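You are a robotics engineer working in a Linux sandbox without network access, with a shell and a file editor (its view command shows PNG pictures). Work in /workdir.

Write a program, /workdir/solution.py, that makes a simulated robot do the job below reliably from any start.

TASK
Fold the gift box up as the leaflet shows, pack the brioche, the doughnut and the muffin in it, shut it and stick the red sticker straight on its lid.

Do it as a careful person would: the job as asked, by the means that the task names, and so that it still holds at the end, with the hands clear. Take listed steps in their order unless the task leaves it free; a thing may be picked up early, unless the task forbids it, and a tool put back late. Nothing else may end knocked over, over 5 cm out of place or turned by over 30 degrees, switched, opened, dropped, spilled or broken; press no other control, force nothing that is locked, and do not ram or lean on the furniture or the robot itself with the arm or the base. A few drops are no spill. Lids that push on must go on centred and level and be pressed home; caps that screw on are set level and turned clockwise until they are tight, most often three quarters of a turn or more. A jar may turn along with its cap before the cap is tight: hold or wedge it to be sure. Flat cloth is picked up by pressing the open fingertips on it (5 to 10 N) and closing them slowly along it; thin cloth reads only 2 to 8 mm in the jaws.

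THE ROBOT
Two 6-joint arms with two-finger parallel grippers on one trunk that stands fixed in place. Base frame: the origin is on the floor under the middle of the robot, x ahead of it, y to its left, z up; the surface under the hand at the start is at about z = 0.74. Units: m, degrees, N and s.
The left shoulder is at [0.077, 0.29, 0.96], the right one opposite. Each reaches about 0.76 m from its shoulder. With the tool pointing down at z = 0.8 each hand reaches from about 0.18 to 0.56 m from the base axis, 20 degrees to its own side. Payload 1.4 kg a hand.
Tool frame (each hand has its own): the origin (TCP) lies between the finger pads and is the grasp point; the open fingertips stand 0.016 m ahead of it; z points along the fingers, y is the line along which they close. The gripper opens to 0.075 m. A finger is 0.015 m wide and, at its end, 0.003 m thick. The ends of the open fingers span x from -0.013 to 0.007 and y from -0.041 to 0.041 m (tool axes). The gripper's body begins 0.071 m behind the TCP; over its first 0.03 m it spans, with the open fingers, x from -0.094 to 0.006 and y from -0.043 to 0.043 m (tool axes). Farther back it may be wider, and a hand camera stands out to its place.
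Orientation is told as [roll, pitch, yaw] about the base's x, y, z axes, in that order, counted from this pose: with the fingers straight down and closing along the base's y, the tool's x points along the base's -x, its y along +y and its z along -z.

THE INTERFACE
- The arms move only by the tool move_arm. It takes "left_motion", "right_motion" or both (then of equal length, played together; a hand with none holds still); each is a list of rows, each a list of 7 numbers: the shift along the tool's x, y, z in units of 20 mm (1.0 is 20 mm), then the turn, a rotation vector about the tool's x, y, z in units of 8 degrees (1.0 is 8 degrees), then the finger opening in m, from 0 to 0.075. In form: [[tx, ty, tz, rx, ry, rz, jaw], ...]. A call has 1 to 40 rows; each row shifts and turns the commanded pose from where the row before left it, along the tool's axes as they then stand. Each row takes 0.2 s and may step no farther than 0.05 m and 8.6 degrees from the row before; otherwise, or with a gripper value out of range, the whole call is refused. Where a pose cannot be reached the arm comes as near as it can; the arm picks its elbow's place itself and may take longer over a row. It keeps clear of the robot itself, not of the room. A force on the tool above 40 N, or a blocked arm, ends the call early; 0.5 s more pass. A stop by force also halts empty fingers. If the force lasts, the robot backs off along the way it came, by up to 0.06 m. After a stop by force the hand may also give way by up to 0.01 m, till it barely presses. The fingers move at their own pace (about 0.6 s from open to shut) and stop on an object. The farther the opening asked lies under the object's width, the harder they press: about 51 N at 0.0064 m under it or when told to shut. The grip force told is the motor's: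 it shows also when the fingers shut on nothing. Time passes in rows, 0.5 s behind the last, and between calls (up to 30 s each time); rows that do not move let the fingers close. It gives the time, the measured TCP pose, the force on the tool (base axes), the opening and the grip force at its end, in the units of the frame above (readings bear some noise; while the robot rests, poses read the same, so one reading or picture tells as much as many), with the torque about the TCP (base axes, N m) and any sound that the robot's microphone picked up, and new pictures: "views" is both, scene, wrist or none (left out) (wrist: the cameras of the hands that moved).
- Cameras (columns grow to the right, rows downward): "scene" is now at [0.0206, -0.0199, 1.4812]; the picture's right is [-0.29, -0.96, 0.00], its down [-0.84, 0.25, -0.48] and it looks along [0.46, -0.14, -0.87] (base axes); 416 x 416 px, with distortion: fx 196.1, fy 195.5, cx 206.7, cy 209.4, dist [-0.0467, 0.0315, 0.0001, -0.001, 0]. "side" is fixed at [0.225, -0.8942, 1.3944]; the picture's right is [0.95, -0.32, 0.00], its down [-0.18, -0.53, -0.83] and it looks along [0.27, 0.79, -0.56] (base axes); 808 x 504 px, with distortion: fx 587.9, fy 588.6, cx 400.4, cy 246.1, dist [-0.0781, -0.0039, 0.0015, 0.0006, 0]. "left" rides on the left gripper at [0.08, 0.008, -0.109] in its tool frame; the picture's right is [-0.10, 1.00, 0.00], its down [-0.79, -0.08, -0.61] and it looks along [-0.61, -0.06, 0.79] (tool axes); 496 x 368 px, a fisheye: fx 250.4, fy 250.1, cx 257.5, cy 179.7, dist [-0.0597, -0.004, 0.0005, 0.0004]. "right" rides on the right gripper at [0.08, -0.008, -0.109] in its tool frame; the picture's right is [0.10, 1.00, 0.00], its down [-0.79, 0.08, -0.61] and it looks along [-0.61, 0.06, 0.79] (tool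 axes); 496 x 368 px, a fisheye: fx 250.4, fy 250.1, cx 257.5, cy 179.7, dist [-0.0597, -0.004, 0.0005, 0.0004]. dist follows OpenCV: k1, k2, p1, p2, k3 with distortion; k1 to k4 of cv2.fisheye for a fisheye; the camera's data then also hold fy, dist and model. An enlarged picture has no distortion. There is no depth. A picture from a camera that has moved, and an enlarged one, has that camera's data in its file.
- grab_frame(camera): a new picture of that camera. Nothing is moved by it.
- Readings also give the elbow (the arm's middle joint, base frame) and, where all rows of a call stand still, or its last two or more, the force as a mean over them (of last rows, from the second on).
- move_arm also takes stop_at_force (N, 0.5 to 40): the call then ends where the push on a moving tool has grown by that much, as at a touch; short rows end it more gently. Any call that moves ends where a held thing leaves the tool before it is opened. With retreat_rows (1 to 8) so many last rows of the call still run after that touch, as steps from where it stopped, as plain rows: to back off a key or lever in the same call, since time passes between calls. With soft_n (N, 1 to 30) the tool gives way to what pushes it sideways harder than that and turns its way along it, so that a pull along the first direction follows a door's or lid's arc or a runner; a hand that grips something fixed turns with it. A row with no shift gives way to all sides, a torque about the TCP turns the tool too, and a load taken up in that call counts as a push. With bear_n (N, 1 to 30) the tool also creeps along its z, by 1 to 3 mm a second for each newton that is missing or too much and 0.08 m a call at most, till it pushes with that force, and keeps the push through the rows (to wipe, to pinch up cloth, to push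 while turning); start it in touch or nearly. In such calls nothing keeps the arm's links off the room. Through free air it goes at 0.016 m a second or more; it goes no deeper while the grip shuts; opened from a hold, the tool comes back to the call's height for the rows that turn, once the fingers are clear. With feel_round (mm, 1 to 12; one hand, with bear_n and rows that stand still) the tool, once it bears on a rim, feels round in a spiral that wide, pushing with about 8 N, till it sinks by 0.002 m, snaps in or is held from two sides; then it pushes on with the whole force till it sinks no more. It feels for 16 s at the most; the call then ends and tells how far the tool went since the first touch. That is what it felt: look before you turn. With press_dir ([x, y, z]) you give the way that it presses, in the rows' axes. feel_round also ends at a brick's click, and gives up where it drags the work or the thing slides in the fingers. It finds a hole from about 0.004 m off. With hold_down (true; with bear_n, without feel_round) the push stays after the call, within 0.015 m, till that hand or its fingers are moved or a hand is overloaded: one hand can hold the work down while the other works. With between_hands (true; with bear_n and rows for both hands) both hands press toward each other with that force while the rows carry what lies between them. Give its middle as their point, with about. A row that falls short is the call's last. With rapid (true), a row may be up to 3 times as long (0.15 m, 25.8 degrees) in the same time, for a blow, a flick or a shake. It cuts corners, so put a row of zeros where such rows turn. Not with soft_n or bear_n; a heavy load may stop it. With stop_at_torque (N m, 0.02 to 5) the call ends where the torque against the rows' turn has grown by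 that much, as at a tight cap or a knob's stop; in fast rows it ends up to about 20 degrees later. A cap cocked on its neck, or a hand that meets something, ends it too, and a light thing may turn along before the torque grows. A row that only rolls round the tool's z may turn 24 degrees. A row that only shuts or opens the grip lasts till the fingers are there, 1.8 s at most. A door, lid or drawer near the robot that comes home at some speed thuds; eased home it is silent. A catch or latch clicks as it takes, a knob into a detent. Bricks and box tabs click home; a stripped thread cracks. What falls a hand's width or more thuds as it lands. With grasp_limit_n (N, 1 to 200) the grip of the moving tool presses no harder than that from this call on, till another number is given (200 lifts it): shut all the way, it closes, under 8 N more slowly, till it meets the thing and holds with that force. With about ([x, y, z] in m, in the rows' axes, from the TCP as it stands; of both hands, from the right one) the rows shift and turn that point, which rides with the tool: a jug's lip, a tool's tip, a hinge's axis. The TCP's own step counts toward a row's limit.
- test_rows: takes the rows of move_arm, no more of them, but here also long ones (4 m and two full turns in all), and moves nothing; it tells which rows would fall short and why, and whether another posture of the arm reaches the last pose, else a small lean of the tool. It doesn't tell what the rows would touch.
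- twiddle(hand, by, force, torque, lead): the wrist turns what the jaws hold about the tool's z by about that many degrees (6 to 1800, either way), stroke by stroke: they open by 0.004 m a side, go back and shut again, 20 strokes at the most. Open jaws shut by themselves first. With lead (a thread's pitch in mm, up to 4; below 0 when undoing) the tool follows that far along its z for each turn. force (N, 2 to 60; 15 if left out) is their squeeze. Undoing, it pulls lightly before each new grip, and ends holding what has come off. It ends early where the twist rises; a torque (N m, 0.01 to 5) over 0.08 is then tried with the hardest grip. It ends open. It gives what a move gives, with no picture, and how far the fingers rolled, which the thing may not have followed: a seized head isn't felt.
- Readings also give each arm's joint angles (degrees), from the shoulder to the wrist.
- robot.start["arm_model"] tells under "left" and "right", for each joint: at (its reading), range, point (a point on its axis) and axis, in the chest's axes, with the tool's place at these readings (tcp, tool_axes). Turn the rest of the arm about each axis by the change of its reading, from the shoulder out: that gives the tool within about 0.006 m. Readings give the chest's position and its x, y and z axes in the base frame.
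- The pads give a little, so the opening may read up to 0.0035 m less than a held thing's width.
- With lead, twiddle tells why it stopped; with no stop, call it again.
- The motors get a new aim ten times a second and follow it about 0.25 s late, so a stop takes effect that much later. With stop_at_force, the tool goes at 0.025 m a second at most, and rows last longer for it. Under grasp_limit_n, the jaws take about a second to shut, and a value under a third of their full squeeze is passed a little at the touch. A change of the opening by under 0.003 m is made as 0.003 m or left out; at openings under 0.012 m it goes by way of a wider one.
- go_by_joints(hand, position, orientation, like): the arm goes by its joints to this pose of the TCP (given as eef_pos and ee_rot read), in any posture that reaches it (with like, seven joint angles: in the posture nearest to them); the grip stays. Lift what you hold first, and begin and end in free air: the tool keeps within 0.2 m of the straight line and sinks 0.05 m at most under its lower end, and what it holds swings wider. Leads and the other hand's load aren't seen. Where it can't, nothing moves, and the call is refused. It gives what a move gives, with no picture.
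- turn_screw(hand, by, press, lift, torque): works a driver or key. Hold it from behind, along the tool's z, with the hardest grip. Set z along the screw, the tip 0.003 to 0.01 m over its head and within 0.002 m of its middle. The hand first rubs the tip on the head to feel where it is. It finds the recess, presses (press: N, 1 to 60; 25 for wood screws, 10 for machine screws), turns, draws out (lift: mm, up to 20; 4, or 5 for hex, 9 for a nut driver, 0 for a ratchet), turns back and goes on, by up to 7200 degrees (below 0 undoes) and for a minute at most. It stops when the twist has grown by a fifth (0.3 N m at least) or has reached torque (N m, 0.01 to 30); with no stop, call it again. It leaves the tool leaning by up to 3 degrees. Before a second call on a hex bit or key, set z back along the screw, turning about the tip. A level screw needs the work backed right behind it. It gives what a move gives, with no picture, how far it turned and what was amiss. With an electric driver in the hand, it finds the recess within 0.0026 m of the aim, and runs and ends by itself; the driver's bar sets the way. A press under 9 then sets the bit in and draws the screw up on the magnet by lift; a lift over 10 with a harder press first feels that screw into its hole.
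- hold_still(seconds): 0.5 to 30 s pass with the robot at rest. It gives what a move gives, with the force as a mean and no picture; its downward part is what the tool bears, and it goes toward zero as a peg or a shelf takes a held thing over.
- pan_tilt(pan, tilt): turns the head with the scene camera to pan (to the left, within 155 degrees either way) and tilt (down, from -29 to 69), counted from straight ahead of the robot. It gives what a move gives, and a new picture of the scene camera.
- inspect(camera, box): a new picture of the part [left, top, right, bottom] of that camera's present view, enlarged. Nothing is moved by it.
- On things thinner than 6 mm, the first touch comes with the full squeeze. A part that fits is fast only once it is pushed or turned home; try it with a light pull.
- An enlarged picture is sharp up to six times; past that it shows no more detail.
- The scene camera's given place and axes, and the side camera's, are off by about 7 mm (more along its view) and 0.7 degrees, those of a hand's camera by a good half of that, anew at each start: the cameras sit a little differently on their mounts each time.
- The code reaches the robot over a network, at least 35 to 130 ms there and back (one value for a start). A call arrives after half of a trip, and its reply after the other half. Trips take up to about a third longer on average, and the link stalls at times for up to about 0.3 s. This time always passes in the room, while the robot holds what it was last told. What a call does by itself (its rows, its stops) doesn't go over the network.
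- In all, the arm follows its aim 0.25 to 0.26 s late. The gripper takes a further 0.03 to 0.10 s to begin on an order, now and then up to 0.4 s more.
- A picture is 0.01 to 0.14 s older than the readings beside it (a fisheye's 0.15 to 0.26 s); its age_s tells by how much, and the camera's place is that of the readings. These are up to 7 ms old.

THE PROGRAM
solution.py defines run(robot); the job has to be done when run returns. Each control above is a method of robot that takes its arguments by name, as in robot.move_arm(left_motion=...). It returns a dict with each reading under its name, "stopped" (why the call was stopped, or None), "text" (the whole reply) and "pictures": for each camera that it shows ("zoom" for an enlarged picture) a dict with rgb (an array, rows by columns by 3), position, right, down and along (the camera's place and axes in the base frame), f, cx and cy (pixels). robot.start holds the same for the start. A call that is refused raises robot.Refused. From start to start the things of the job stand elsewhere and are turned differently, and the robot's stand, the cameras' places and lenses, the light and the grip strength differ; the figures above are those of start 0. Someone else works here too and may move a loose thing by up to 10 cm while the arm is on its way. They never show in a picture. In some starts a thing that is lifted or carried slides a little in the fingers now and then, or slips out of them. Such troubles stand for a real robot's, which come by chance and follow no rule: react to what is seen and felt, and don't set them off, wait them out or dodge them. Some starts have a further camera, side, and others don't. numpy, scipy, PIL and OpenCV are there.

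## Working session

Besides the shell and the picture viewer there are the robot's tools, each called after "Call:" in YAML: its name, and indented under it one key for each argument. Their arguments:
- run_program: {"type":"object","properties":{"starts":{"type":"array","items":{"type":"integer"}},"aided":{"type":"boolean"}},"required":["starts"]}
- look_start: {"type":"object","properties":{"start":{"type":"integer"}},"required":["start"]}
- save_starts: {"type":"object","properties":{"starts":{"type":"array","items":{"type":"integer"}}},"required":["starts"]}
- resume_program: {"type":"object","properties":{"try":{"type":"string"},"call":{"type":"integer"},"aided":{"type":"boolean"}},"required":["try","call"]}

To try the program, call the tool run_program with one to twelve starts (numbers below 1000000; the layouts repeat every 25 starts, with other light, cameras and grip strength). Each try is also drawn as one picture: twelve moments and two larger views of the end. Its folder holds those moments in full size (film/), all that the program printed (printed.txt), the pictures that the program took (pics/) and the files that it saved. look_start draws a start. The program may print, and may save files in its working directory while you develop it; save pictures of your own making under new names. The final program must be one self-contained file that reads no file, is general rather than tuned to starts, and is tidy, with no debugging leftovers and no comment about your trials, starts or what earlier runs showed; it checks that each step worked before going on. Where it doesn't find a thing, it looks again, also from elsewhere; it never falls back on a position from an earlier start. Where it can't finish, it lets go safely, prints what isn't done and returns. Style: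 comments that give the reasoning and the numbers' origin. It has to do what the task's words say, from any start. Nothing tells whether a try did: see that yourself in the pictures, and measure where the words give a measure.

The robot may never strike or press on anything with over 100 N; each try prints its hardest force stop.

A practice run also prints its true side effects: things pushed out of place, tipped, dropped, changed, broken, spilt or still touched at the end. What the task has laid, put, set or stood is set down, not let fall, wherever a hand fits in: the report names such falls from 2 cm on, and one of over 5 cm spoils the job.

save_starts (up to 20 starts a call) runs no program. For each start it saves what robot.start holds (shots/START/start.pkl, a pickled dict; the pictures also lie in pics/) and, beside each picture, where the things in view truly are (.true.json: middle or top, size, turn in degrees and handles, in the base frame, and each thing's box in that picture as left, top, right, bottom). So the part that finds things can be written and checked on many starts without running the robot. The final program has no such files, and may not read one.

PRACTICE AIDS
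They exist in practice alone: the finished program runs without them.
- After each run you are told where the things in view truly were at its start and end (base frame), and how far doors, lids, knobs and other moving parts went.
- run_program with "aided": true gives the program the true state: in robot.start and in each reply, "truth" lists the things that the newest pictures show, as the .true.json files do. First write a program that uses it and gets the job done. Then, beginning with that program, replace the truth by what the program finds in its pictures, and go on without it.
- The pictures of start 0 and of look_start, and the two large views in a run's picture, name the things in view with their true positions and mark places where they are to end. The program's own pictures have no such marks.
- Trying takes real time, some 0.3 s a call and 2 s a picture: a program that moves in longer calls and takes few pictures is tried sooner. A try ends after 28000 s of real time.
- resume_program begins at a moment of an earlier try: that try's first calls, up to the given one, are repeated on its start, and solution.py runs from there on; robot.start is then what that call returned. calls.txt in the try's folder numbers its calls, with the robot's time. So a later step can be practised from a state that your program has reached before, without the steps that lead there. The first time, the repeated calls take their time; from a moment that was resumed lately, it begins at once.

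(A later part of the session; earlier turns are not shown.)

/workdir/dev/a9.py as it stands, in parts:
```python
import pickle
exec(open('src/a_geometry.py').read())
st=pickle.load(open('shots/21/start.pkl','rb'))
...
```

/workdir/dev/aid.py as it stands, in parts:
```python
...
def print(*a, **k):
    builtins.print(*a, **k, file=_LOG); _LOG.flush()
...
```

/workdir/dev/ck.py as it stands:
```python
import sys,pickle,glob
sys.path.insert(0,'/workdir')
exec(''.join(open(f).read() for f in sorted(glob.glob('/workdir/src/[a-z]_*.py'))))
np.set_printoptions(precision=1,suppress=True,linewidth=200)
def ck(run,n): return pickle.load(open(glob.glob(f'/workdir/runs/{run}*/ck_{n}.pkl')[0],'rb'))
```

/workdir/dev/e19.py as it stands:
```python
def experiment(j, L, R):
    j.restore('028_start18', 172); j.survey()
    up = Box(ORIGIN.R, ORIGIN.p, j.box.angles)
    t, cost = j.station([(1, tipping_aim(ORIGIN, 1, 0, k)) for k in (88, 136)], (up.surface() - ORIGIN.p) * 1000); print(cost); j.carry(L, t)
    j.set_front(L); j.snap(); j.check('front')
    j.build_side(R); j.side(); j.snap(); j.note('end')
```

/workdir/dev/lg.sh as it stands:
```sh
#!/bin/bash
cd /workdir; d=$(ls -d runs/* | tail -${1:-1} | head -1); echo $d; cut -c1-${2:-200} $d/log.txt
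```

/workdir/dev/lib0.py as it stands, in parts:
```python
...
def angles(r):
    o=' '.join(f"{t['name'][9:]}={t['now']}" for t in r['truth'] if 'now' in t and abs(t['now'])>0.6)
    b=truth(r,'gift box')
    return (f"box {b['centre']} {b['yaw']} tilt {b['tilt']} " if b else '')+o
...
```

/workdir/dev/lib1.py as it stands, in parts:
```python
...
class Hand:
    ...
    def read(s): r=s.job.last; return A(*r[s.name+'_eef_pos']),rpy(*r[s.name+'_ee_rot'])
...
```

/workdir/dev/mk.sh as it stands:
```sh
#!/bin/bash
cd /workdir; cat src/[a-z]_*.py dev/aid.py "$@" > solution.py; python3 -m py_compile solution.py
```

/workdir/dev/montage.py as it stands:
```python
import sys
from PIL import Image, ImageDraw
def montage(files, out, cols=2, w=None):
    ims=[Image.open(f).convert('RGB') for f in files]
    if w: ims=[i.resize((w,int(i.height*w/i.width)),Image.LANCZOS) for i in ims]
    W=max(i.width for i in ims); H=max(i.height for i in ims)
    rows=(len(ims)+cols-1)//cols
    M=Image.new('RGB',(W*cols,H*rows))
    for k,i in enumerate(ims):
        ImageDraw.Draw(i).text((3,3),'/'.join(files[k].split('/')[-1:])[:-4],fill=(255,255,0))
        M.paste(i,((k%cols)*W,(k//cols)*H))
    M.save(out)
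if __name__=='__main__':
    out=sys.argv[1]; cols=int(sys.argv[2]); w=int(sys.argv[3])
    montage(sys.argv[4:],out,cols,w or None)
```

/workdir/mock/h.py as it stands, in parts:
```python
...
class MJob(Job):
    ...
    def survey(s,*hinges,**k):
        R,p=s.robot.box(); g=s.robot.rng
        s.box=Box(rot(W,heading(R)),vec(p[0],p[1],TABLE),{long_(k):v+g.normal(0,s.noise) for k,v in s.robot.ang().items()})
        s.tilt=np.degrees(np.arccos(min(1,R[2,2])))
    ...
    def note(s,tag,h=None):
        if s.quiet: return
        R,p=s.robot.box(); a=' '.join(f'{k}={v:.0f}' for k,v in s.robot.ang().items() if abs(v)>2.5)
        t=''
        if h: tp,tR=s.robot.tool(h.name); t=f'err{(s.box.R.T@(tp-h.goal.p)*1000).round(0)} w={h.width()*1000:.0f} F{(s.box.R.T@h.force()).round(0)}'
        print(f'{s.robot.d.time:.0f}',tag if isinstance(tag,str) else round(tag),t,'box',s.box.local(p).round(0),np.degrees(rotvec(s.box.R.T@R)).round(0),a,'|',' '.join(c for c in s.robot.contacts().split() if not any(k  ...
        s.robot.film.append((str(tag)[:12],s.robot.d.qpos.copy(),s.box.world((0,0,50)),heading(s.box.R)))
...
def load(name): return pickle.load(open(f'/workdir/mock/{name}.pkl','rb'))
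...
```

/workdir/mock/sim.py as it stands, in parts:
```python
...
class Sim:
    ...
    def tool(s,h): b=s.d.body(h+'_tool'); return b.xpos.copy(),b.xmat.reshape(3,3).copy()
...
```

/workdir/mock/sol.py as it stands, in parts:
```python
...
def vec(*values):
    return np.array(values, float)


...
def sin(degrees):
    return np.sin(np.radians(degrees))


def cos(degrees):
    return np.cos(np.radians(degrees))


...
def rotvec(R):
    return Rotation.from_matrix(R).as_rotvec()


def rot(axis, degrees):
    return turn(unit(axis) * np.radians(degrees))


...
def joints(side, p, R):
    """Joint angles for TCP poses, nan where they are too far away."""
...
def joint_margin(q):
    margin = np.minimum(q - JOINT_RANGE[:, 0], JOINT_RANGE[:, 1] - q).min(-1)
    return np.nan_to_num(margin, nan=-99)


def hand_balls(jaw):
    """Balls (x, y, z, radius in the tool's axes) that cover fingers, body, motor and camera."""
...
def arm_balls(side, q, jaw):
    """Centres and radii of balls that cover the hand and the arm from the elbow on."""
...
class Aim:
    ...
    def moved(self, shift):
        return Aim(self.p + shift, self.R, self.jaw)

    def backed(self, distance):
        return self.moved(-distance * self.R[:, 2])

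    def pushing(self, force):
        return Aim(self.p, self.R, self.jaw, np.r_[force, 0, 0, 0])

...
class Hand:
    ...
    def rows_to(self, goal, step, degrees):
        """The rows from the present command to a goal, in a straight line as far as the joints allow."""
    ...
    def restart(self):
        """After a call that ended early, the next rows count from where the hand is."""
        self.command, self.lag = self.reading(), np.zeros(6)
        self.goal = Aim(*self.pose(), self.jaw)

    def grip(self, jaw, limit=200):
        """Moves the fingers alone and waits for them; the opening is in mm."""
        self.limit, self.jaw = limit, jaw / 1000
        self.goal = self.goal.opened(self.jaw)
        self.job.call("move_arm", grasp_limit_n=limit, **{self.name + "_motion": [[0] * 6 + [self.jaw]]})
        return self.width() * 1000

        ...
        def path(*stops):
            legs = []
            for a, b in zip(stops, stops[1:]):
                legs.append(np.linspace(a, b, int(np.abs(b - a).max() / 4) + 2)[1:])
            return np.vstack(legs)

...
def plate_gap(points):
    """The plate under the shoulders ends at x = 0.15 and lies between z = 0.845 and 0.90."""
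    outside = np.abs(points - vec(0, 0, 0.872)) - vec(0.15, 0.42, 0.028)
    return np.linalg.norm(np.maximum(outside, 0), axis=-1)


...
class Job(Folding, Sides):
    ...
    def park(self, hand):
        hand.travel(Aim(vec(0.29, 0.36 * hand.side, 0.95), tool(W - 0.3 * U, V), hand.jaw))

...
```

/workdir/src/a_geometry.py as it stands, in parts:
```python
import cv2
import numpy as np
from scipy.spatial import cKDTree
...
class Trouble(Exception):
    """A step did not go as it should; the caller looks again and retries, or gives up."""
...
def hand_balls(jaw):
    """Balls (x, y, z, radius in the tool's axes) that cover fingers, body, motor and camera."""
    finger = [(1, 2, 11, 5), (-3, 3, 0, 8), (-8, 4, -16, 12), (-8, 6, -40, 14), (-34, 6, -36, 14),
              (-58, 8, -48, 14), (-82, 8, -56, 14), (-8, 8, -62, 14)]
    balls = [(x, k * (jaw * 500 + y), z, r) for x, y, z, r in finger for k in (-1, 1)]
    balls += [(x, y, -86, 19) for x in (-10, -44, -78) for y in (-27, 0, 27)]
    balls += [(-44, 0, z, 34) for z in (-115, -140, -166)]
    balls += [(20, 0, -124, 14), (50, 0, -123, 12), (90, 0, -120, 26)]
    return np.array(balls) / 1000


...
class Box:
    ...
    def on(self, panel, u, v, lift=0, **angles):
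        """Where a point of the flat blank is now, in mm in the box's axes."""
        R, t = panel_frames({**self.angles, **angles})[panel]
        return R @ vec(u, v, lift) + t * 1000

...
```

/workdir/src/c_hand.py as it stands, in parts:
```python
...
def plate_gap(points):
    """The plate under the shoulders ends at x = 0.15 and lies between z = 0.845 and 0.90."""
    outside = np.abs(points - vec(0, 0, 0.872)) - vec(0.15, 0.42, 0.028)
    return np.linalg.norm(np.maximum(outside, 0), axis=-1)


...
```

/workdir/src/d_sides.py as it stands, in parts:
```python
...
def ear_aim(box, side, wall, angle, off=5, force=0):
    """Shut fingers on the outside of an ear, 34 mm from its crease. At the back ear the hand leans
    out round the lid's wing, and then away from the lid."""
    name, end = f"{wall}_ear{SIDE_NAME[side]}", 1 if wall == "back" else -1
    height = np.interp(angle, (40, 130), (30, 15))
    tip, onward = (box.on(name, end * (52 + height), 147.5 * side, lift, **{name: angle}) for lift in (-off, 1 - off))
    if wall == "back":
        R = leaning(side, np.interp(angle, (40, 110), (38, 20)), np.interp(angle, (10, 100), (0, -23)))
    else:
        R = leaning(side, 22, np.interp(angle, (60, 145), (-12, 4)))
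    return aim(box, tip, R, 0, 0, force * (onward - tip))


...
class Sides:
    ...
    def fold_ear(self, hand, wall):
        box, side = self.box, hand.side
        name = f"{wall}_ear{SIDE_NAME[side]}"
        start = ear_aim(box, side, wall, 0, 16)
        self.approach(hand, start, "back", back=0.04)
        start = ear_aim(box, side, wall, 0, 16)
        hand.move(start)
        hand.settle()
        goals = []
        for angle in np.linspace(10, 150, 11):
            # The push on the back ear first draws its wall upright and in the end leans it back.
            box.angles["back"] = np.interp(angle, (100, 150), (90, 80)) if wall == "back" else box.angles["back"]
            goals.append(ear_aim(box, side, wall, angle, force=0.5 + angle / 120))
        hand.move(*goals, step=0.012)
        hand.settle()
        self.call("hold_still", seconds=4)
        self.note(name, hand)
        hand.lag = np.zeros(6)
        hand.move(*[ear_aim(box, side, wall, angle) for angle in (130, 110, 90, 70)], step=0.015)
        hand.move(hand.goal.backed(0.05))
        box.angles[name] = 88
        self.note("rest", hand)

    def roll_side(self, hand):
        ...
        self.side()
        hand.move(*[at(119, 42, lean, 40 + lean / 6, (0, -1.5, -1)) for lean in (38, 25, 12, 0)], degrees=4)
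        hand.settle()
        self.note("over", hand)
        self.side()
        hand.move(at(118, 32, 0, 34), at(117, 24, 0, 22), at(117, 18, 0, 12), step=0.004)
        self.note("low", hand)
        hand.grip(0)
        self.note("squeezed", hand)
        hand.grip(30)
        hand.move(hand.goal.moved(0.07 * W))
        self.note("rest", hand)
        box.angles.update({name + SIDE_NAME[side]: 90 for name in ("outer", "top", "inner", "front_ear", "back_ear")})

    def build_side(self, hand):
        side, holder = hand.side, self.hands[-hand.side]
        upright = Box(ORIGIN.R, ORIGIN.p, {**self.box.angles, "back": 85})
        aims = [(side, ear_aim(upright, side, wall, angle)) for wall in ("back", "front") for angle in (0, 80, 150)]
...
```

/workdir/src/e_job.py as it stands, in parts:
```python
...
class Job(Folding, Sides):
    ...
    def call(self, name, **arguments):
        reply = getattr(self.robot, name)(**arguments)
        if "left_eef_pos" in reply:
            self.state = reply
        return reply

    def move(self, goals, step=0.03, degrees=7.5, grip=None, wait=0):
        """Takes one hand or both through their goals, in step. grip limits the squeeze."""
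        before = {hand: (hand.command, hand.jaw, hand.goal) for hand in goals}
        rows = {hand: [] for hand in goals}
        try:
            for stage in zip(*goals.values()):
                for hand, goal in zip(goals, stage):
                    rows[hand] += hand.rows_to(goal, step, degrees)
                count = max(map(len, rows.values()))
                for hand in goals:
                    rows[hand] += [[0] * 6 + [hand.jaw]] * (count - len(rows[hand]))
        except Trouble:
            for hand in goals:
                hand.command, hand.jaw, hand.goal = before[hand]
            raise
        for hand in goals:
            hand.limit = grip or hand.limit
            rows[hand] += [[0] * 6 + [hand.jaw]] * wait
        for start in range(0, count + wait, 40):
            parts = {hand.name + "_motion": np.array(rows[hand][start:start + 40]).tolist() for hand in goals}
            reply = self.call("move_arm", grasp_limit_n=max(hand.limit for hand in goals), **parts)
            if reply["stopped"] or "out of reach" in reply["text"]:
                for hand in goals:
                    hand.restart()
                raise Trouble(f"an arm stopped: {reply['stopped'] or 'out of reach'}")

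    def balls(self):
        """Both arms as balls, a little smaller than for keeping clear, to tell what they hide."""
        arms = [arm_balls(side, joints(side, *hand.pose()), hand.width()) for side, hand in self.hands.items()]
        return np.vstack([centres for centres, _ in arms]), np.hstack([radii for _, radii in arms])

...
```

View /workdir/runs/031_start18/film.png

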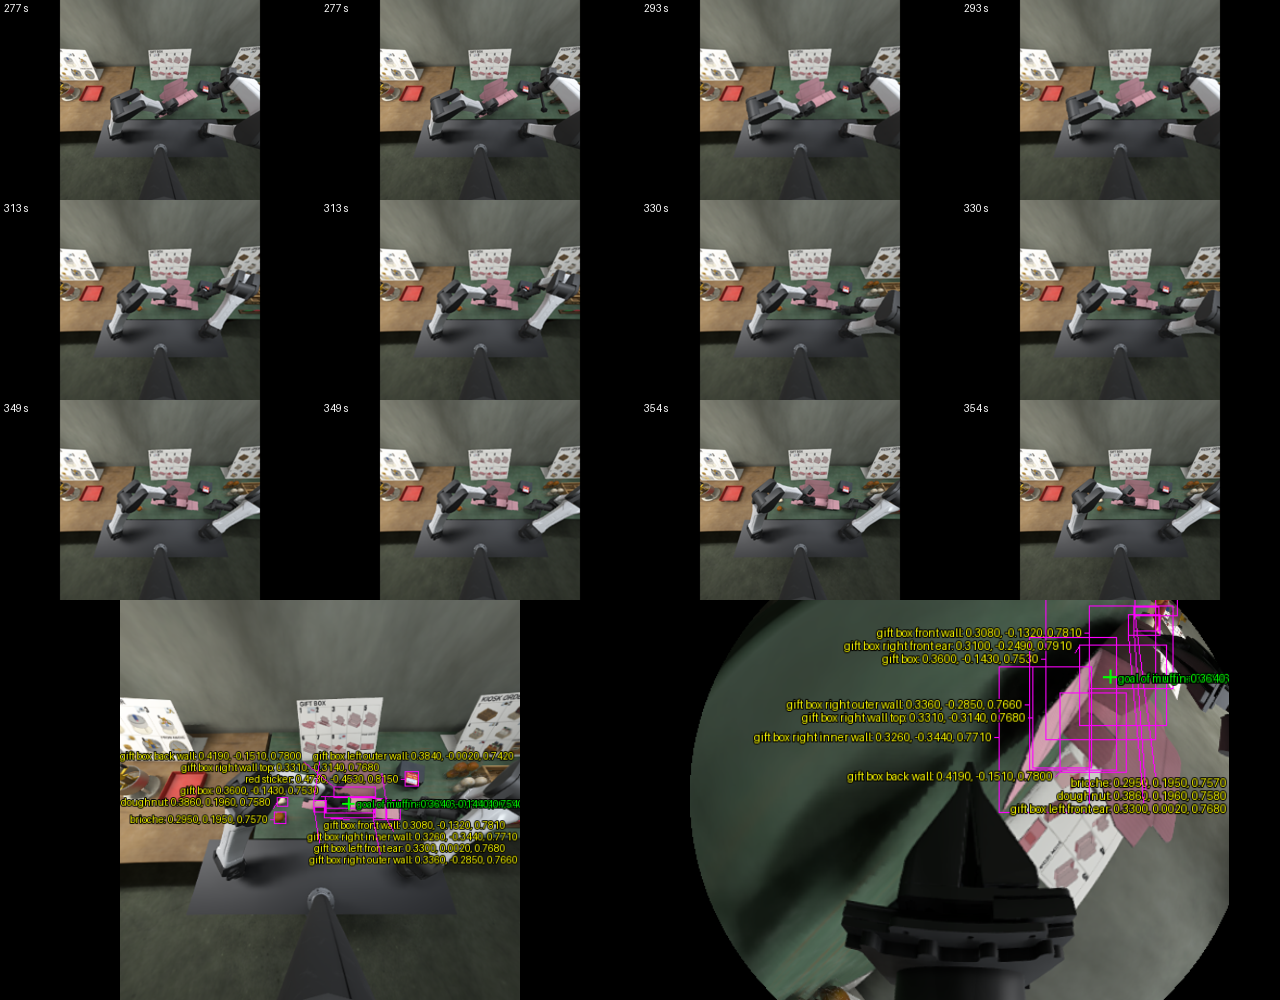

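```bash
cd /workdir && cat > dev/e20.py <<'E'
def experiment(j, L, R):
    j.survey(); g = np.random.default_rng(1); out = []
    for h in (L, R): j.park(h)
    n = 0
    while n < 170:
        h = (L, R)[n % 2]; s = h.side
        lean = g.uniform(0, 55); az = g.uniform(0, 360)
        body = cos(lean) * W + sin(lean) * vec(cos(az), sin(az), 0)
        Rt = tool(body, rot(W, g.uniform(-110, 110)) @ V)
        p = vec(0.42, s * g.uniform(-0.1, 0.5), g.uniform(0.75, 0.86))
        P = p - np.outer(np.arange(40) * 0.006, U)
        q = joints(s, P, np.broadcast_to(Rt, (40, 3, 3)))
        c, r = arm_balls(s, q, 0.075); gap = (plate_gap(c) - r).min(-1)
        ok = joint_margin(q) > 2
        if not ok[0] or gap[0] < 0.05: continue
        last = np.argmin(np.r_[ok, False])
        if gap[:last].min() > -0.005 and g.uniform() > 0.1: continue
        p0, R0 = h.command
        rows = [[*(p - p0) @ R0 / 0.02, *np.degrees(rotvec(R0.T @ Rt)) / 8, 0.075]] + [[*(-0.006 * U) @ Rt / 0.02, 0, 0, 0, 0.075]] * (last - 1)
        try: t = j.robot.test_rows(**{h.name + '_motion': np.array(rows).tolist()})['text']
        except Exception as e: t = 'EXC ' + str(e)
        out.append((s, p, Rt, last, t)); n += 1
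    pickle.dump(out, open('probe.pkl', 'wb'))
E
dev/mk.sh dev/e20.py
```

```text
(no output)
```

Call:
run_program:
  starts: [21]
  aided: true

```text
start 21: the program ran to its end; ended at 12 s after 172 calls; force stops 0; side effects: none; picture: runs/032_start21/film.png
truly, at the start (base frame, m): gift box middle [0.389, -0.005, 0.741], turned -88.0 degrees; brioche middle [0.395, 0.295, 0.757]; gift box inside top [0.393, -0.005, 0.742], turned -88.0 degrees; doughnut middle [0.486, 0.296, 0.758]; muffin middle [0.575, 0.292, 0.758]; red sticker middle [0.529, -0.349, 0.815], turned -90.0 degrees; gift box left front ear middle [0.306, 0.129, 0.741], turned to -0.0 degrees (shut 90.0, open 0.0); gift box left wall top middle [0.383, 0.169, 0.741], turned to 0.0 degrees (shut 90.0, open 0.0); gift box left inner wall middle [0.383, 0.199, 0.741], turned to 0.0 degrees (shut 90.0, open 0.0); gift box left outer wall middle [0.384, 0.139, 0.741], turned to 0.0 degrees (shut 90.0, open 0.0); gift box left back ear middle [0.463, 0.133, 0.741], turned to 0.0 degrees (shut 90.0, open 0.0); gift box front wall middle [0.309, -0.007, 0.741], turned to -0.0 degrees (shut 90.0, open 0.0); cocoa bun packet middle [0.455, -0.64, 0.819], turned -90.0 degrees; gift box right inner wall middle [0.394, -0.209, 0.741], turned to 0.0 degrees (shut 90.0, open 0.0); green label clip middle [0.36, -0.695, 0.777], turned -90.0 degrees; gift box back wall middle [0.469, -0.003, 0.741], turned to -0.0 degrees (shut 90.0, open 0.0)
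truly, at the end (base frame, m): gift box middle [0.389, -0.005, 0.741], turned -88.0 degrees; brioche middle [0.395, 0.295, 0.757]; gift box inside top [0.393, -0.005, 0.742], turned -88.0 degrees; doughnut middle [0.486, 0.296, 0.758]; muffin middle [0.575, 0.292, 0.758]; red sticker middle [0.529, -0.349, 0.815], turned -90.0 degrees; gift box left inner wall middle [0.383, 0.199, 0.741], turned to 0.0 degrees (shut 90.0, open 0.0); gift box right inner wall middle [0.394, -0.209, 0.741], turned to 0.0 degrees (shut 90.0, open 0.0); gift box right wall top middle [0.394, -0.179, 0.741], turned to 0.0 degrees (shut 90.0, open 0.0); gift box left wall top middle [0.383, 0.169, 0.741], turned to 0.0 degrees (shut 90.0, open 0.0); gift box right front ear middle [0.314, -0.143, 0.741], turned to -0.0 degrees (shut 90.0, open 0.0); gift box left front ear middle [0.306, 0.129, 0.741], turned to -0.0 degrees (shut 90.0, open 0.0); gift box right outer wall middle [0.393, -0.149, 0.741], turned to 0.0 degrees (shut 90.0, open 0.0); gift box left outer wall middle [0.384, 0.139, 0.741], turned to 0.0 degrees (shut 90.0, open 0.0); label feeder middle [0.577, -0.35, 0.777], turned -90.0 degrees; gift box left back ear middle [0.463, 0.133, 0.741], turned to 0.0 degrees (shut 90.0, open 0.0)
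truly, parts that move: gift box left front ear turns from 90 (shut) to 0 (open) degrees: -0 at the start, -0 to -0 on the way, -0 at the end; gift box left wall top turns from 90 (shut) to 0 (open) degrees: 0 at the start, 0 to 0 on the way, 0 at the end; gift box left inner wall turns from 90 (shut) to 0 (open) degrees: 0 at the start, 0 to 0 on the way, 0 at the end; gift box left outer wall turns from 90 (shut) to 0 (open) degrees: 0 at the start, 0 to 0 on the way, 0 at the end; gift box left back ear turns from 90 (shut) to 0 (open) degrees: 0 at the start, 0 to 0 on the way, 0 at the end; gift box front wall turns from 90 (shut) to 0 (open) degrees: -0 at the start, -0 to -0 on the way, -0 at the end; gift box right inner wall turns from 90 (shut) to 0 (open) degrees: 0 at the start, 0 to 0 on the way, 0 at the end; gift box back wall turns from 90 (shut) to 0 (open) degrees: -0 at the start, -0 to -0 on the way, -0 at the end
```

```bash
cd /workdir && dev/lg.sh; python3 - <<'E'
import pickle,glob
o=pickle.load(open(sorted(glob.glob('/workdir/runs/*/probe.pkl'))[-1],'rb'))
for x in o[:5]: print(x[3],x[4][:420],'\n')
E
```

```text
runs/032_start21
40 left hand would fall short: row 19, 20, 21, 22, 23, 24, 25, 26, 27, 28, 29, 30, 31, 32, 33, 34, 35, 36, 37, 38, 39, 40 (row 19: the arm would meet the robot's body; short by 0.005 m and 0.0 degrees; no clear posture reaches the last pose from here; it does with the tool turned by [2.0, 14.0, -6.0] degrees about the base axes) 

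40 right hand would fall short: row 33, 34, 35, 36, 37, 38, 39, 40 (row 33: the arm would meet the robot's body; short by 0.007 m and 0.0 degrees; no clear posture reaches the last pose from here) 

40 left hand would fall short: row 36, 37, 38, 39, 40 (row 36: the arm would meet the robot's body; short by 0.006 m and 0.0 degrees; no clear posture reaches the last pose from here) 

40 right hand would fall short: row 37, 38, 39, 40 (row 37: the arm would meet the robot's body; short by 0.007 m and 0.0 degrees; no clear posture reaches the last pose from here; it does with the tool turned by [-3.0, 13.0, -7.0] degrees about the base axes) 

40 left hand would fall short: row 38, 39, 40 (row 38: the arm would meet the robot's body; short by 0.007 m and 0.0 degrees; no clear posture reaches the last pose from here) 
```

```bash
cd /workdir && cat > dev/probe_fit.py <<'E'
exec(open('/workdir/dev/ck.py').read())
import re
o=pickle.load(open('/workdir/runs/032_start21/probe.pkl','rb'))
D=[]
for s,p,R,last,t in o:
    m=re.search(r'\(row (\d+): ([^;]*); short by ([\d.]+) m',t)
    if m and 'body' in m.group(2) and int(m.group(1))>1:
        x=0.006*(int(m.group(1))-1)-float(m.group(3)); P=p-x*U; q=joints(s,P,R); c,r=arm_balls(s,q,.075); g=plate_gap(c)-r
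        D.append((s,q,g.min(),g.argmin(),c[g.argmin()],P))
    elif m: print('other',m.groups())
    else:
        q=joints(s,p-0.006*(last-1)*U,R); c,r=arm_balls(s,q,.075); g=plate_gap(c)-r
        if g.min()<.02: print('free',g.min()*1000,g.argmin(),c[g.argmin()]*1000,t[:40])
if __name__=='__main__':
    D.sort(key=lambda d:(d[3],d[2]))
    hb=hand_balls(.075)
    for k in sorted(set(d[3] for d in D)):
        print(k,(hb[k]*1000 if k<len(hb) else 'link'),np.array([d[2]*1000 for d in D if d[3]==k]).round(0))
    for d in D:
        if d[2]>.022: print(d[0],d[1].round(0),round(d[2]*1000),d[3],d[4]*1000)
E
python3 dev/probe_fit.py | tail -70
```

```text
free -13.760302261772335 30 [ 57.5  74.4 912.2] every row is in reach
free 19.36265818935927 14 [183.4 -86.8 896.7] every row is in reach
free -17.546995995019355 30 [158.4 258.9 900.6] every row is in reach
free -16.11525340504245 30 [111.   43.9 909.9] every row is in reach
free -25.448151579222596 30 [  86.5 -132.7  900.6] every row is in reach
free -21.46306187501818 30 [ 61.6 120.4 904.5] every row is in reach
free -18.23038637587921 30 [ 137.2 -165.3  907.8] every row is in reach
free -11.262056494991631 30 [ 77.8 142.1 914.7] every row is in reach
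free -26.0 30 [106.  -20.5 877.5] every row is in reach
free -1.438798345279442 30 [100.1 402.8 924.6] every row is in reach
free -6.695591426171439 30 [ 124.7 -276.5  919.3] every row is in reach
free -26.0 30 [ 129.5 -289.1  896.8] every row is in reach
free -25.650351691030448 30 [ 150.3 -296.4  879.8] every row is in reach
free -5.264082427752275 31 [ 184.7 -315.2  894.9] every row is in reach
free -26.0 30 [ 134.9 -192.5  889.3] every row is in reach
free 12.297798168579284 30 [132.4 220.5 938.3] every row is in reach
free 14.777709946601975 15 [178.6  25.4 903.1] every row is in reach
free -22.47671293988624 30 [149.7 155.2 903.5] every row is in reach
free 6.099155793313268 30 [130.1 248.7 932.1] every row is in reach
free 10.090221729322375 14 [174.1 145.5 897.8] every row is in reach
free -14.879634351381045 30 [ 154.5 -413.4  910.1] every row is in reach
free -20.64317062194105 30 [129.4 241.1 905.4] every row is in reach
free -22.244407984855894 30 [ 90.8 395.6 903.8] every row is in reach
6 [ -8.  -43.5 -40.   14. ] [ 4.  9. 11. 15. 18.]
7 [ -8.   43.5 -40.   14. ] [ 4. 19.]
8 [-34.  -43.5 -36.   14. ] [-2.  8.]
9 [-34.   43.5 -36.   14. ] [ 7. 24.]
11 [-58.   45.5 -48.   14. ] [-7. -6. -1.]
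12 [-82.  -45.5 -56.   14. ] [ 1. 12. 14. 14. 16. 19.]
13 [-82.   45.5 -56.   14. ] [-7. -4. -2. 19. 20. 21. 21. 22.]
14 [ -8.  -45.5 -62.   14. ] [ 5.  6.  6.  8.  9. 11. 15. 17. 19. 19. 22. 22. 24. 26.]
15 [ -8.   45.5 -62.   14. ] [-6.  9. 13. 14. 18. 18. 20. 23.]
22 [-78. -27. -86.  19.] [13.]
26 [ -44.    0. -140.   34.] [ 9. 11. 17.]
27 [ -44.    0. -166.   34.] [-21. -10.   3.   5.  28.]
30 [  90.    0. -120.   26.] [-26. -26. -26. -26. -26. -26. -26. -26. -26. -26. -26. -26. -26. -26. -26. -26. -24. -24. -23. -23. -23. -21. -20. -20. -20. -20. -20. -19. -18. -17. -14. -14. -14. -14. -13. -13.  -9.  -8.  -8.
  -8.  -8.  -8.  -7.  -7.  -6.  -6.  -5.  -4.  -4.  -3.  -2.  -2.  -2.  -2.  -1.  -0.  -0.   1.   3.   3.   3.   4.   4.   5.   5.   6.   6.   7.   7.   8.   8.   9.  10.  10.  11.  12.  13.  14.
  14.  17.  22.  24.]
31 link [13. 14.]
-1 [ 14.  25. 136.  44.  49. -89.] 24 9 [ 188.3 -185.1  843.6]
-1 [ 35. -16. 162.  15. 104. -68.] 22 13 [ 186.1 -184.2  850.9]
1 [ 46.  19. 141.  35. 122. -18.] 22 14 [185.9 207.3 839.5]
1 [ 47.  26. 138.  39. 118. -43.] 24 14 [187.5 223.3 843.2]
1 [ 61.  38. 107.  20.  77. -10.] 26 14 [185.9 -56.5 826.6]
-1 [ 37.  17. 144.  23.  90. -37.] 23 15 [ 183.2 -187.8  827.6]
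-1 [ 66.  41. 109.  25. 139.  81.] 28 27 [211.4  42.7 903.2]
1 [-19.  11. 156.  13.  42. -67.] 24 30 [169.9 389.4 797.6]
```

```bash
cd /workdir && cat > dev/probe_fit2.py <<'E'
__name__='x'
import io,contextlib
with contextlib.redirect_stdout(io.StringIO()): exec(open('/workdir/dev/probe_fit.py').read())
from scipy.optimize import least_squares
C=np.array([arm_balls(d[0],d[1],.075)[0] for d in D]); r=arm_balls(1,D[0][1],.075)[1]
F=[]
for s,p,R,last,t in o:
    m=re.search(r'\(row (\d+): ([^;]*); short by ([\d.]+) m',t); n=last if not m else int(m.group(1))-2
    for k in range(0,n,3): F.append(arm_balls(s,joints(s,p-0.006*k*U,R),.075)[0])
F=np.array(F)
def gaps(x,C):
    out=np.abs(C-vec(0,0,(x[1]+x[2])/2))-vec(x[0],x[3],(x[2]-x[1])/2); rr=r.copy(); rr[30]+=x[4]; rr[28:30]+=x[5]; rr[25:28]+=x[6]
    return np.linalg.norm(np.maximum(out,0),axis=-1)+np.minimum(out.max(-1),0)-rr
def res(x): return np.r_[gaps(x,C).min(1),np.minimum(gaps(x,F).min(1),0)]*1000
for z in (.78,.81):
    f=least_squares(res,[.165,z,.86,.45,0,0,0],loss='soft_l1',f_scale=3,x_scale=.01); print(f.x*1000,f.cost)
g=gaps(f.x,C)
for k in sorted(set(g.argmin(1))): print(k,np.sort(g.min(1)[g.argmin(1)==k]*1000).round(0))
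print(np.sort(gaps(f.x,F).min(1))[:10]*1000)
for i in np.flatnonzero(g.min(1)>.01): print(D[i][0],D[i][1],g[i].min()*1000,g[i].argmin(),C[i,g[i].argmin()]*1000)
E
python3 dev/probe_fit2.py
```

```text
[168.1 803.8 860.4 430.5 -15.   -2.8 -14.2] 904.5255059738423
[167.7 783.  861.2 430.8 -15.2 -11.2 -11.7] 905.1908670246319
0 [-7. -4. -4. 17.]
1 [-7.  1.]
2 [-8. -6. -5. -1.]
3 [-7. -5. -4. -4.]
4 [-8. -5.]
5 [-8. -7. -6. -3. -2.]
6 [-6. -4. -2. -1. -0. -0. -0.  1.  1.]
7 [-2. -1.  1.  2.  3.]
8 [-5. -3.]
9 [-8.]
10 [-3.  0.]
11 [4.]
12 [-3. -1. -1.  1.  1.]
13 [1. 2. 4. 4. 4.]
14 [-2. -2. -2. -0. -0. -0.  1.  1.  1.  2.  2.  2.  2.  2.  3.  3.  3.  4.  4.  4.  4.  4.  4.  5.  5.  5.  5.  5.  6.]
15 [-3.  0.  1.  1.  1.  2.  2.  2.  2.  2.  3.  3.  4.  5.  6.]
16 [1.]
18 [-6.  2.]
19 [4.]
26 [-0.]
30 [-9. -9. -6. -6. -6. -6. -5. -5. -5. -4. -3. -3. -3. -3. -2. -2. -1. -1. -0.  0.  0.  1.  2.  2.  2.  3.  3.  3.  3.  4.  4.  4.  5.  5.  5.  5.  6.  6.  7.  7. 10. 34.]
31 [3.]
[-6.  -5.4 -4.3 -4.  -2.4 -1.5 -1.4 -1.4 -1.2 -0.6]
1 [ 17.7  -2.2 152.8  26.5  79.6  16.6] 17.349317507953657 0 [190.  172.5 799.3]
-1 [ 17.   -6.  150.7  35.4 129.7  29.3] 34.03431260197434 30 [ 116.7 -260.8  906. ]
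```

```bash
cd /workdir && python3 - <<'E'
s=open('src/c_hand.py').read()
s=s.replace('''    """The plate under the shoulders ends at x = 0.15 and lies between z = 0.845 and 0.90."""
    outside = np.abs(points - vec(0, 0, 0.872)) - vec(0.15, 0.42, 0.028)''','''    """The robot keeps its hands off the plate under its shoulders: x < 0.167, z from 0.78 to 0.86."""
    outside = np.abs(points - vec(0, 0, 0.821)) - vec(0.167, 0.435, 0.041)''')
open('src/c_hand.py','w').write(s)
s=open('src/a_geometry.py').read()
s=s.replace('(90, 0, -120, 26)','(90, 0, -120, 22)')
open('src/a_geometry.py','w').write(s)
E
dev/mk.sh dev/e19.py
```

```text
(no output)
```

Call:
resume_program:
  try: "028_start18"
  call: 172
  aided: true

```text
start 18: the program ran to its end; ended at 372 s after 60 calls; force stops 0; side effects: gift box front is still touched; gift box right side is still touched; gift box right inner is still touched; picture: runs/033_start18/film.png
truly, at the start (base frame, m): gift box middle [0.347, -0.084, 0.741], turned -59.0 degrees; brioche middle [0.295, 0.195, 0.757]; gift box inside top [0.35, -0.082, 0.742], turned -59.0 degrees; doughnut middle [0.386, 0.196, 0.758]; muffin middle [0.475, 0.192, 0.758]; red sticker middle [0.473, -0.453, 0.815], turned -110.0 degrees; gift box left back ear middle [0.343, 0.073, 0.741], turned to 0.0 degrees (shut 90.0, open 0.0); gift box left inner wall middle [0.241, 0.09, 0.741], turned to 0.0 degrees (shut 90.0, open 0.0); gift box left wall top middle [0.256, 0.065, 0.741], turned to 0.0 degrees (shut 90.0, open 0.0); cocoa bun packet middle [0.355, -0.74, 0.819], turned -90.0 degrees; gift box left outer wall middle [0.272, 0.039, 0.741], turned to 0.0 degrees (shut 90.0, open 0.0); gift box left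 lid wing middle [0.417, 0.108, 0.741], turned to 0.0 degrees (shut 90.0, open 0.0); label feeder middle [0.518, -0.469, 0.777], turned -110.0 degrees; sugared bun packet middle [0.445, -0.74, 0.819], turned -85.0 degrees; gift box left front ear middle [0.209, -0.009, 0.741], turned to -0.0 degrees (shut 90.0, open 0.0); gift box back wall middle [0.415, -0.043, 0.741], turned to -0.0 degrees (shut 90.0, open 0.0)
truly, at the end (base frame, m): gift box middle [0.347, -0.075, 0.741], turned -91.0 degrees; brioche middle [0.295, 0.195, 0.757]; gift box inside top [0.351, -0.075, 0.742], turned -91.0 degrees; doughnut middle [0.386, 0.196, 0.758]; muffin middle [0.475, 0.192, 0.758]; red sticker middle [0.473, -0.453, 0.815], turned -110.0 degrees; gift box right inner wall middle [0.345, -0.18, 0.774], turned to 115.2 degrees (shut 90.0, open 0.0); gift box right wall top middle [0.345, -0.19, 0.799], turned to 48.6 degrees (shut 90.0, open 0.0); gift box right outer wall middle [0.345, -0.191, 0.769], turned to 89.6 degrees (shut 90.0, open 0.0); gift box right front ear middle [0.315, -0.188, 0.768], turned to 89.5 degrees (shut 90.0, open 0.0); gift box right back ear middle [0.381, -0.19, 0.772], turned to 89.4 degrees (shut 90.0, open 0.0); gift box front wall middle [0.294, -0.074, 0.769], turned to 88.9 degrees (shut 90.0, open 0.0); gift box left front ear middle [0.296, 0.062, 0.767], turned to -0.5 degrees (shut 90.0, open 0.0); gift box left outer wall middle [0.349, 0.069, 0.741], turned to 0.8 degrees (shut 90.0, open 0.0); gift box right lid wing middle [0.422, -0.205, 0.847], turned to 1.3 degrees (shut 90.0, open 0.0); gift box back wall middle [0.405, -0.076, 0.768], turned to 76.6 degrees (shut 90.0, open 0.0)
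truly, parts that move: gift box left back ear turns from 90 (shut) to 0 (open) degrees: 0 at the start, 0 to 0.1 on the way, 0.1 at the end; gift box left inner wall turns from 90 (shut) to 0 (open) degrees: 0 at the start, -0.2 to 0.2 on the way, 0.2 at the end; gift box left wall top turns from 90 (shut) to 0 (open) degrees: 0 at the start, -0.4 to 3.3 on the way, 1.3 at the end; gift box left outer wall turns from 90 (shut) to 0 (open) degrees: 0 at the start, -0.5 to 2.2 on the way, 0.8 at the end; gift box left lid wing turns from 90 (shut) to 0 (open) degrees: 0 at the start, 0 to 1.4 on the way, 1.3 at the end; gift box left front ear turns from 90 (shut) to 0 (open) degrees: -0 at the start, -4.4 to 0.7 on the way, -0.5 at the end; gift box back wall turns from 90 (shut) to 0 (open) degrees: -0 at the start, -0 to 76.6 on the way, 76.6 at the end; gift box front wall turns from 90 (shut) to 0 (open) degrees: 89 at the start, 81.2 to 138.9 on the way, 88.9 at the end
```

```bash
cd /workdir && dev/lg.sh
```

```text
runs/033_start18
4.734976761317523
carried to [ 390. -140.  740.] 29.999999999999996
#180 293 over err[-5.  9. -4.] w=1.4 F[0. 2. 4.] box[-6.  1.  1.] -2 t0 front=139 back=60 feL=-4
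#183 297 front set err[-0.  1. -1.] w=40.2 F[-1. -0. -2.] box[-7. -5.  1.] -1 t0 front=81 back=62
   look left share 0.72 d [-3.3 11.7  1.8] [ 0.4 -0.   0.6] sd [0.8 0.7 1.2] feR=3
#190 304 holding err[ 1.  1. -2.] w=1.2 F[ 0.  1. -0.] box[-4. -6.  1.] -1 t0 front=88 back=64
CHECKPOINT 191 front
station 6.3020729434873495
carried to [350. -80. 740.] 0.0
#204 329 back_ear_right err[ 1. -1. -0.] w=0.0 F[-0. -1.  0.] box[0. 0. 1.] 0 t0 front=88 back=76 beR=145
#206 332 rest err[-3. -0. -2.] w=0.0 F[ 1.  0. -1.] box[0. 0. 1.] 0 t0 front=88 back=76 beR=84
#214 345 front_ear_right err[-1.  1. -0.] w=0.0 F[-0. -0.  0.] box[0. 0. 1.] 0 t0 front=88 back=76 feR=153 beR=84
#216 347 rest err[-3.  2. -2.] w=0.0 F[-1. -0. -0.] box[0. 0. 1.] 0 t0 front=88 back=76 feR=88 beR=84
CHECKPOINT 216 ears
#221 356 rolled err[ 0.  0. -2.] w=1.2 F[-1.  0.  2.] box[ 1.  1. 15.] 0 t6 front=88 back=76 topL=3 feR=88 beR=84
#223 358 under err[ 2. -2. -1.] w=0.0 F[ 0. -1.  0.] box[-1. 10.  1.] 0 t0 front=89 back=76 feR=88 beR=84 innerR=7 outerR=12 topR=7
#224 361 up err[-0. -1. -2.] w=47.8 F[ 1. -2. -0.] box[-1. 10.  1.] 0 t0 front=89 back=76 feR=89 beR=86 innerR=4 outerR=79 topR=5
#225 363 in err[-1.  3.  3.] w=47.8 F[ 1. -1.  1.] box[-1. 10.  1.] 0 t0 front=89 back=76 feR=90 beR=92 innerR=13 outerR=90 topR=25
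#230 370 over err[2. 5. 0.] w=38.8 F[1. 1. 1.] box[-1. 10.  1.] 0 t0 front=89 back=76 feR=89 beR=89 innerR=67 outerR=88 topR=58
   !! ['stopped in row 9 (right hand): the held thing left the tool; the commanded pose is now the measured one']
^^^^^^^^^^^^^^^^^^^^^^^^^^^^^^^^^^^^^^^^^^^^^^^^^^^^^^^^^^^^^^^^^^^
  File "solution.py", line 555, in move
    self.job.move({self: goals}, **manner)
    ~~~~~~~~~~~~~^^^^^^^^^^^^^^^^^^^^^^^^^
  File "solution.py", line 1058, in move
    raise Trouble(f"an arm stopped: {reply['stopped'] or 'out of reach'}")
<run_path>.Trouble: an arm stopped: stopped in row 9 (right hand): the held thing left the tool; the commanded pose is now the measured one

#232 372 X  box[-0. 10.  1.] 0 t0 front=89 back=77 feR=90 beR=89 innerR=115 outerR=90 topR=49
```

```bash
cd /workdir && ls runs/033_start18/pics/*.png; python3 dev/montage.py dev/m.png 2 800 $(ls runs/033_start18/pics/*zoom.png | tail -2) runs/033_start18/film/11*.png $(ls runs/033_start18/pics/*right.png | tail -1)
```

```text
runs/033_start18/pics/204_zoom.png
runs/033_start18/pics/205_zoom.png
runs/033_start18/pics/218_left.png
runs/033_start18/pics/224_zoom.png
runs/033_start18/pics/229_zoom.png
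runs/033_start18/pics/231_right.png
runs/033_start18/pics/243_right.png
runs/033_start18/pics/254_right.png
runs/033_start18/pics/262_zoom.png
runs/033_start18/pics/268_zoom.png
```

View /workdir/dev/m.png

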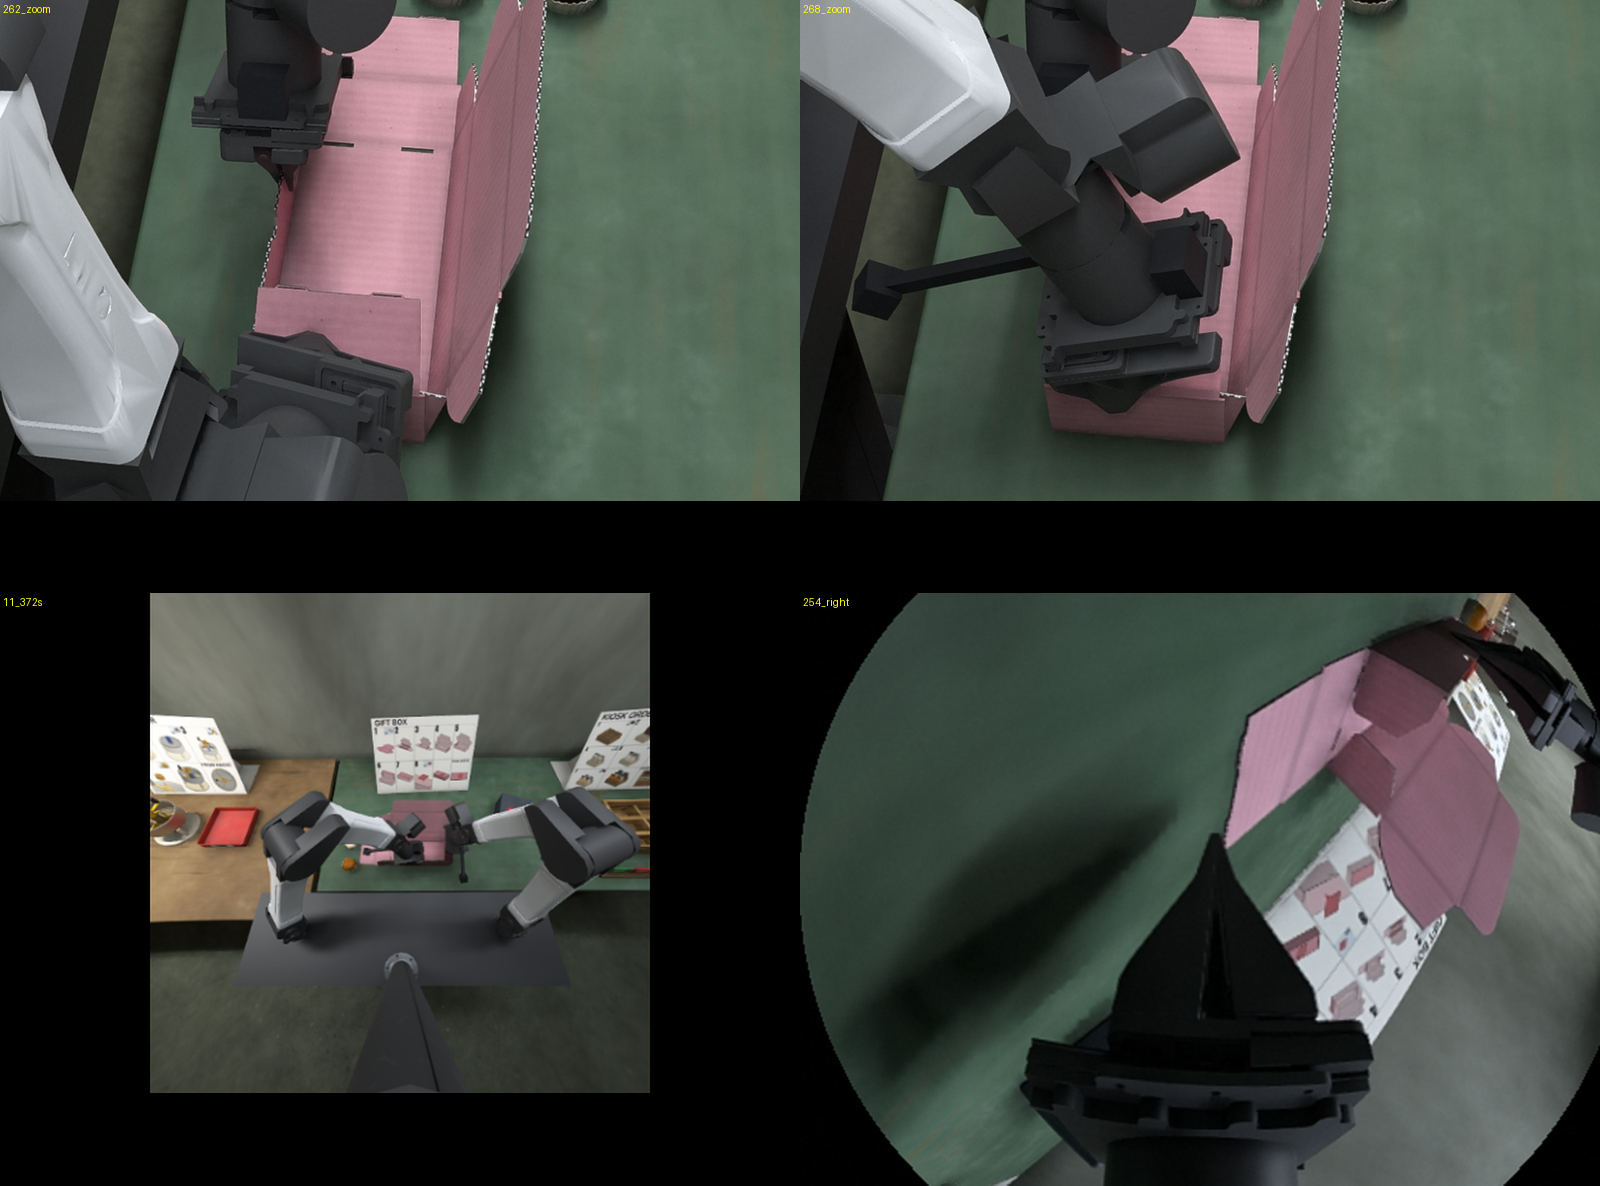

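```bash
cd /workdir && python3 - <<'E'
s=open('src/d_sides.py').read()
s=s.replace('''    height = np.interp(angle, (40, 130), (30, 15))
    tip, onward = (box.on(name, end * (52 + height), 147.5 * side, lift, **{name: angle}) for lift in (-off, 1 - off))
''','''    height, radius = 30, 34
    if wall == "back":
        height, radius = np.interp(angle, (50, 130), (44, 15)), np.interp(angle, (50, 110), (19, 34))
    tip, onward = (box.on(name, end * (52 + height), (113.5 + radius) * side, lift, **{name: angle}) for lift in (-off, 1 - off))
''')
s=s.replace('''            box.angles["back"] = np.interp(angle, (100, 150), (90, 80)) if wall == "back" else box.angles["back"]
''','''            box.angles["back"] = np.interp(angle, (10, 40, 70, 130), (85, 96, 94, 83)) if wall == "back" else box.angles["back"]
''')
s=s.replace('''        self.note("squeezed", hand)
        hand.grip(30)
        hand.move(hand.goal.moved(0.07 * W))
        self.note("rest", hand)
''','''        self.note("squeezed", hand)
        hand.move(hand.goal.pushing(-10 * W))
        self.note("pushed", hand)
        hand.move(hand.goal.backed(0))
        hand.grip(30)
        self.note("open", hand)
        hand.move(hand.goal.moved(0.07 * W))
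        self.note("rest", hand)
''')
open('src/d_sides.py','w').write(s)
s=open('src/e_job.py').read()
a=s.index('        rows = {hand: [] for hand in goals}'); b=s.index('    def balls')
s=s[:a]+'''        rows, ends = {hand: [] for hand in goals}, []
        try:
            for stage in zip(*goals.values()):
                for hand, goal in zip(goals, stage):
                    rows[hand] += hand.rows_to(goal, step, degrees)
                ends.append(max(map(len, rows.values())))
                for hand in goals:
                    rows[hand] += [[0] * 6 + [hand.jaw]] * (ends[-1] - len(rows[hand]))
        except Trouble:
            for hand in goals:
                hand.command, hand.jaw, hand.goal = before[hand]
            raise
        for hand in goals:
            hand.limit = grip or hand.limit
        for start in range(0, ends[-1], 40):
            parts = {hand.name + "_motion": np.array(rows[hand][start:start + 40]).tolist() for hand in goals}
            reply = self.call("move_arm", grasp_limit_n=max(hand.limit for hand in goals), **parts)
            why = reply["stopped"] or ("out of reach" if "out of reach" in reply["text"] else None)
            if why:
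                for hand in goals:
                    hand.restart()
                if "left the tool" not in why:
                    raise Trouble(f"an arm stopped: {why}")
                # A panel that slides between the fingers ends the call, too. Whoever carries a thing checks the grip.
                row = start + int(re.search(r"row (\\d+)", why).group(1)) - 1
                for hand in goals:
                    hand.jaw = rows[hand][row][6]
                return self.move({hand: path[np.searchsorted(ends, row, "right"):] for hand, path in goals.items()}, step, degrees)

'''+s[b:]
s=s.replace('def move(self, goals, step=0.03, degrees=7.5, grip=None, wait=0):','def move(self, goals, step=0.03, degrees=7.5, grip=None):')
open('src/e_job.py','w').write(s)
s=open('src/a_geometry.py').read()
s=s.replace('import cv2\n','import re\n\nimport cv2\n',1)
open('src/a_geometry.py','w').write(s)
E
dev/mk.sh dev/e19.py; grep -n "wait=" src/*.py
```

```text
(no output)
```

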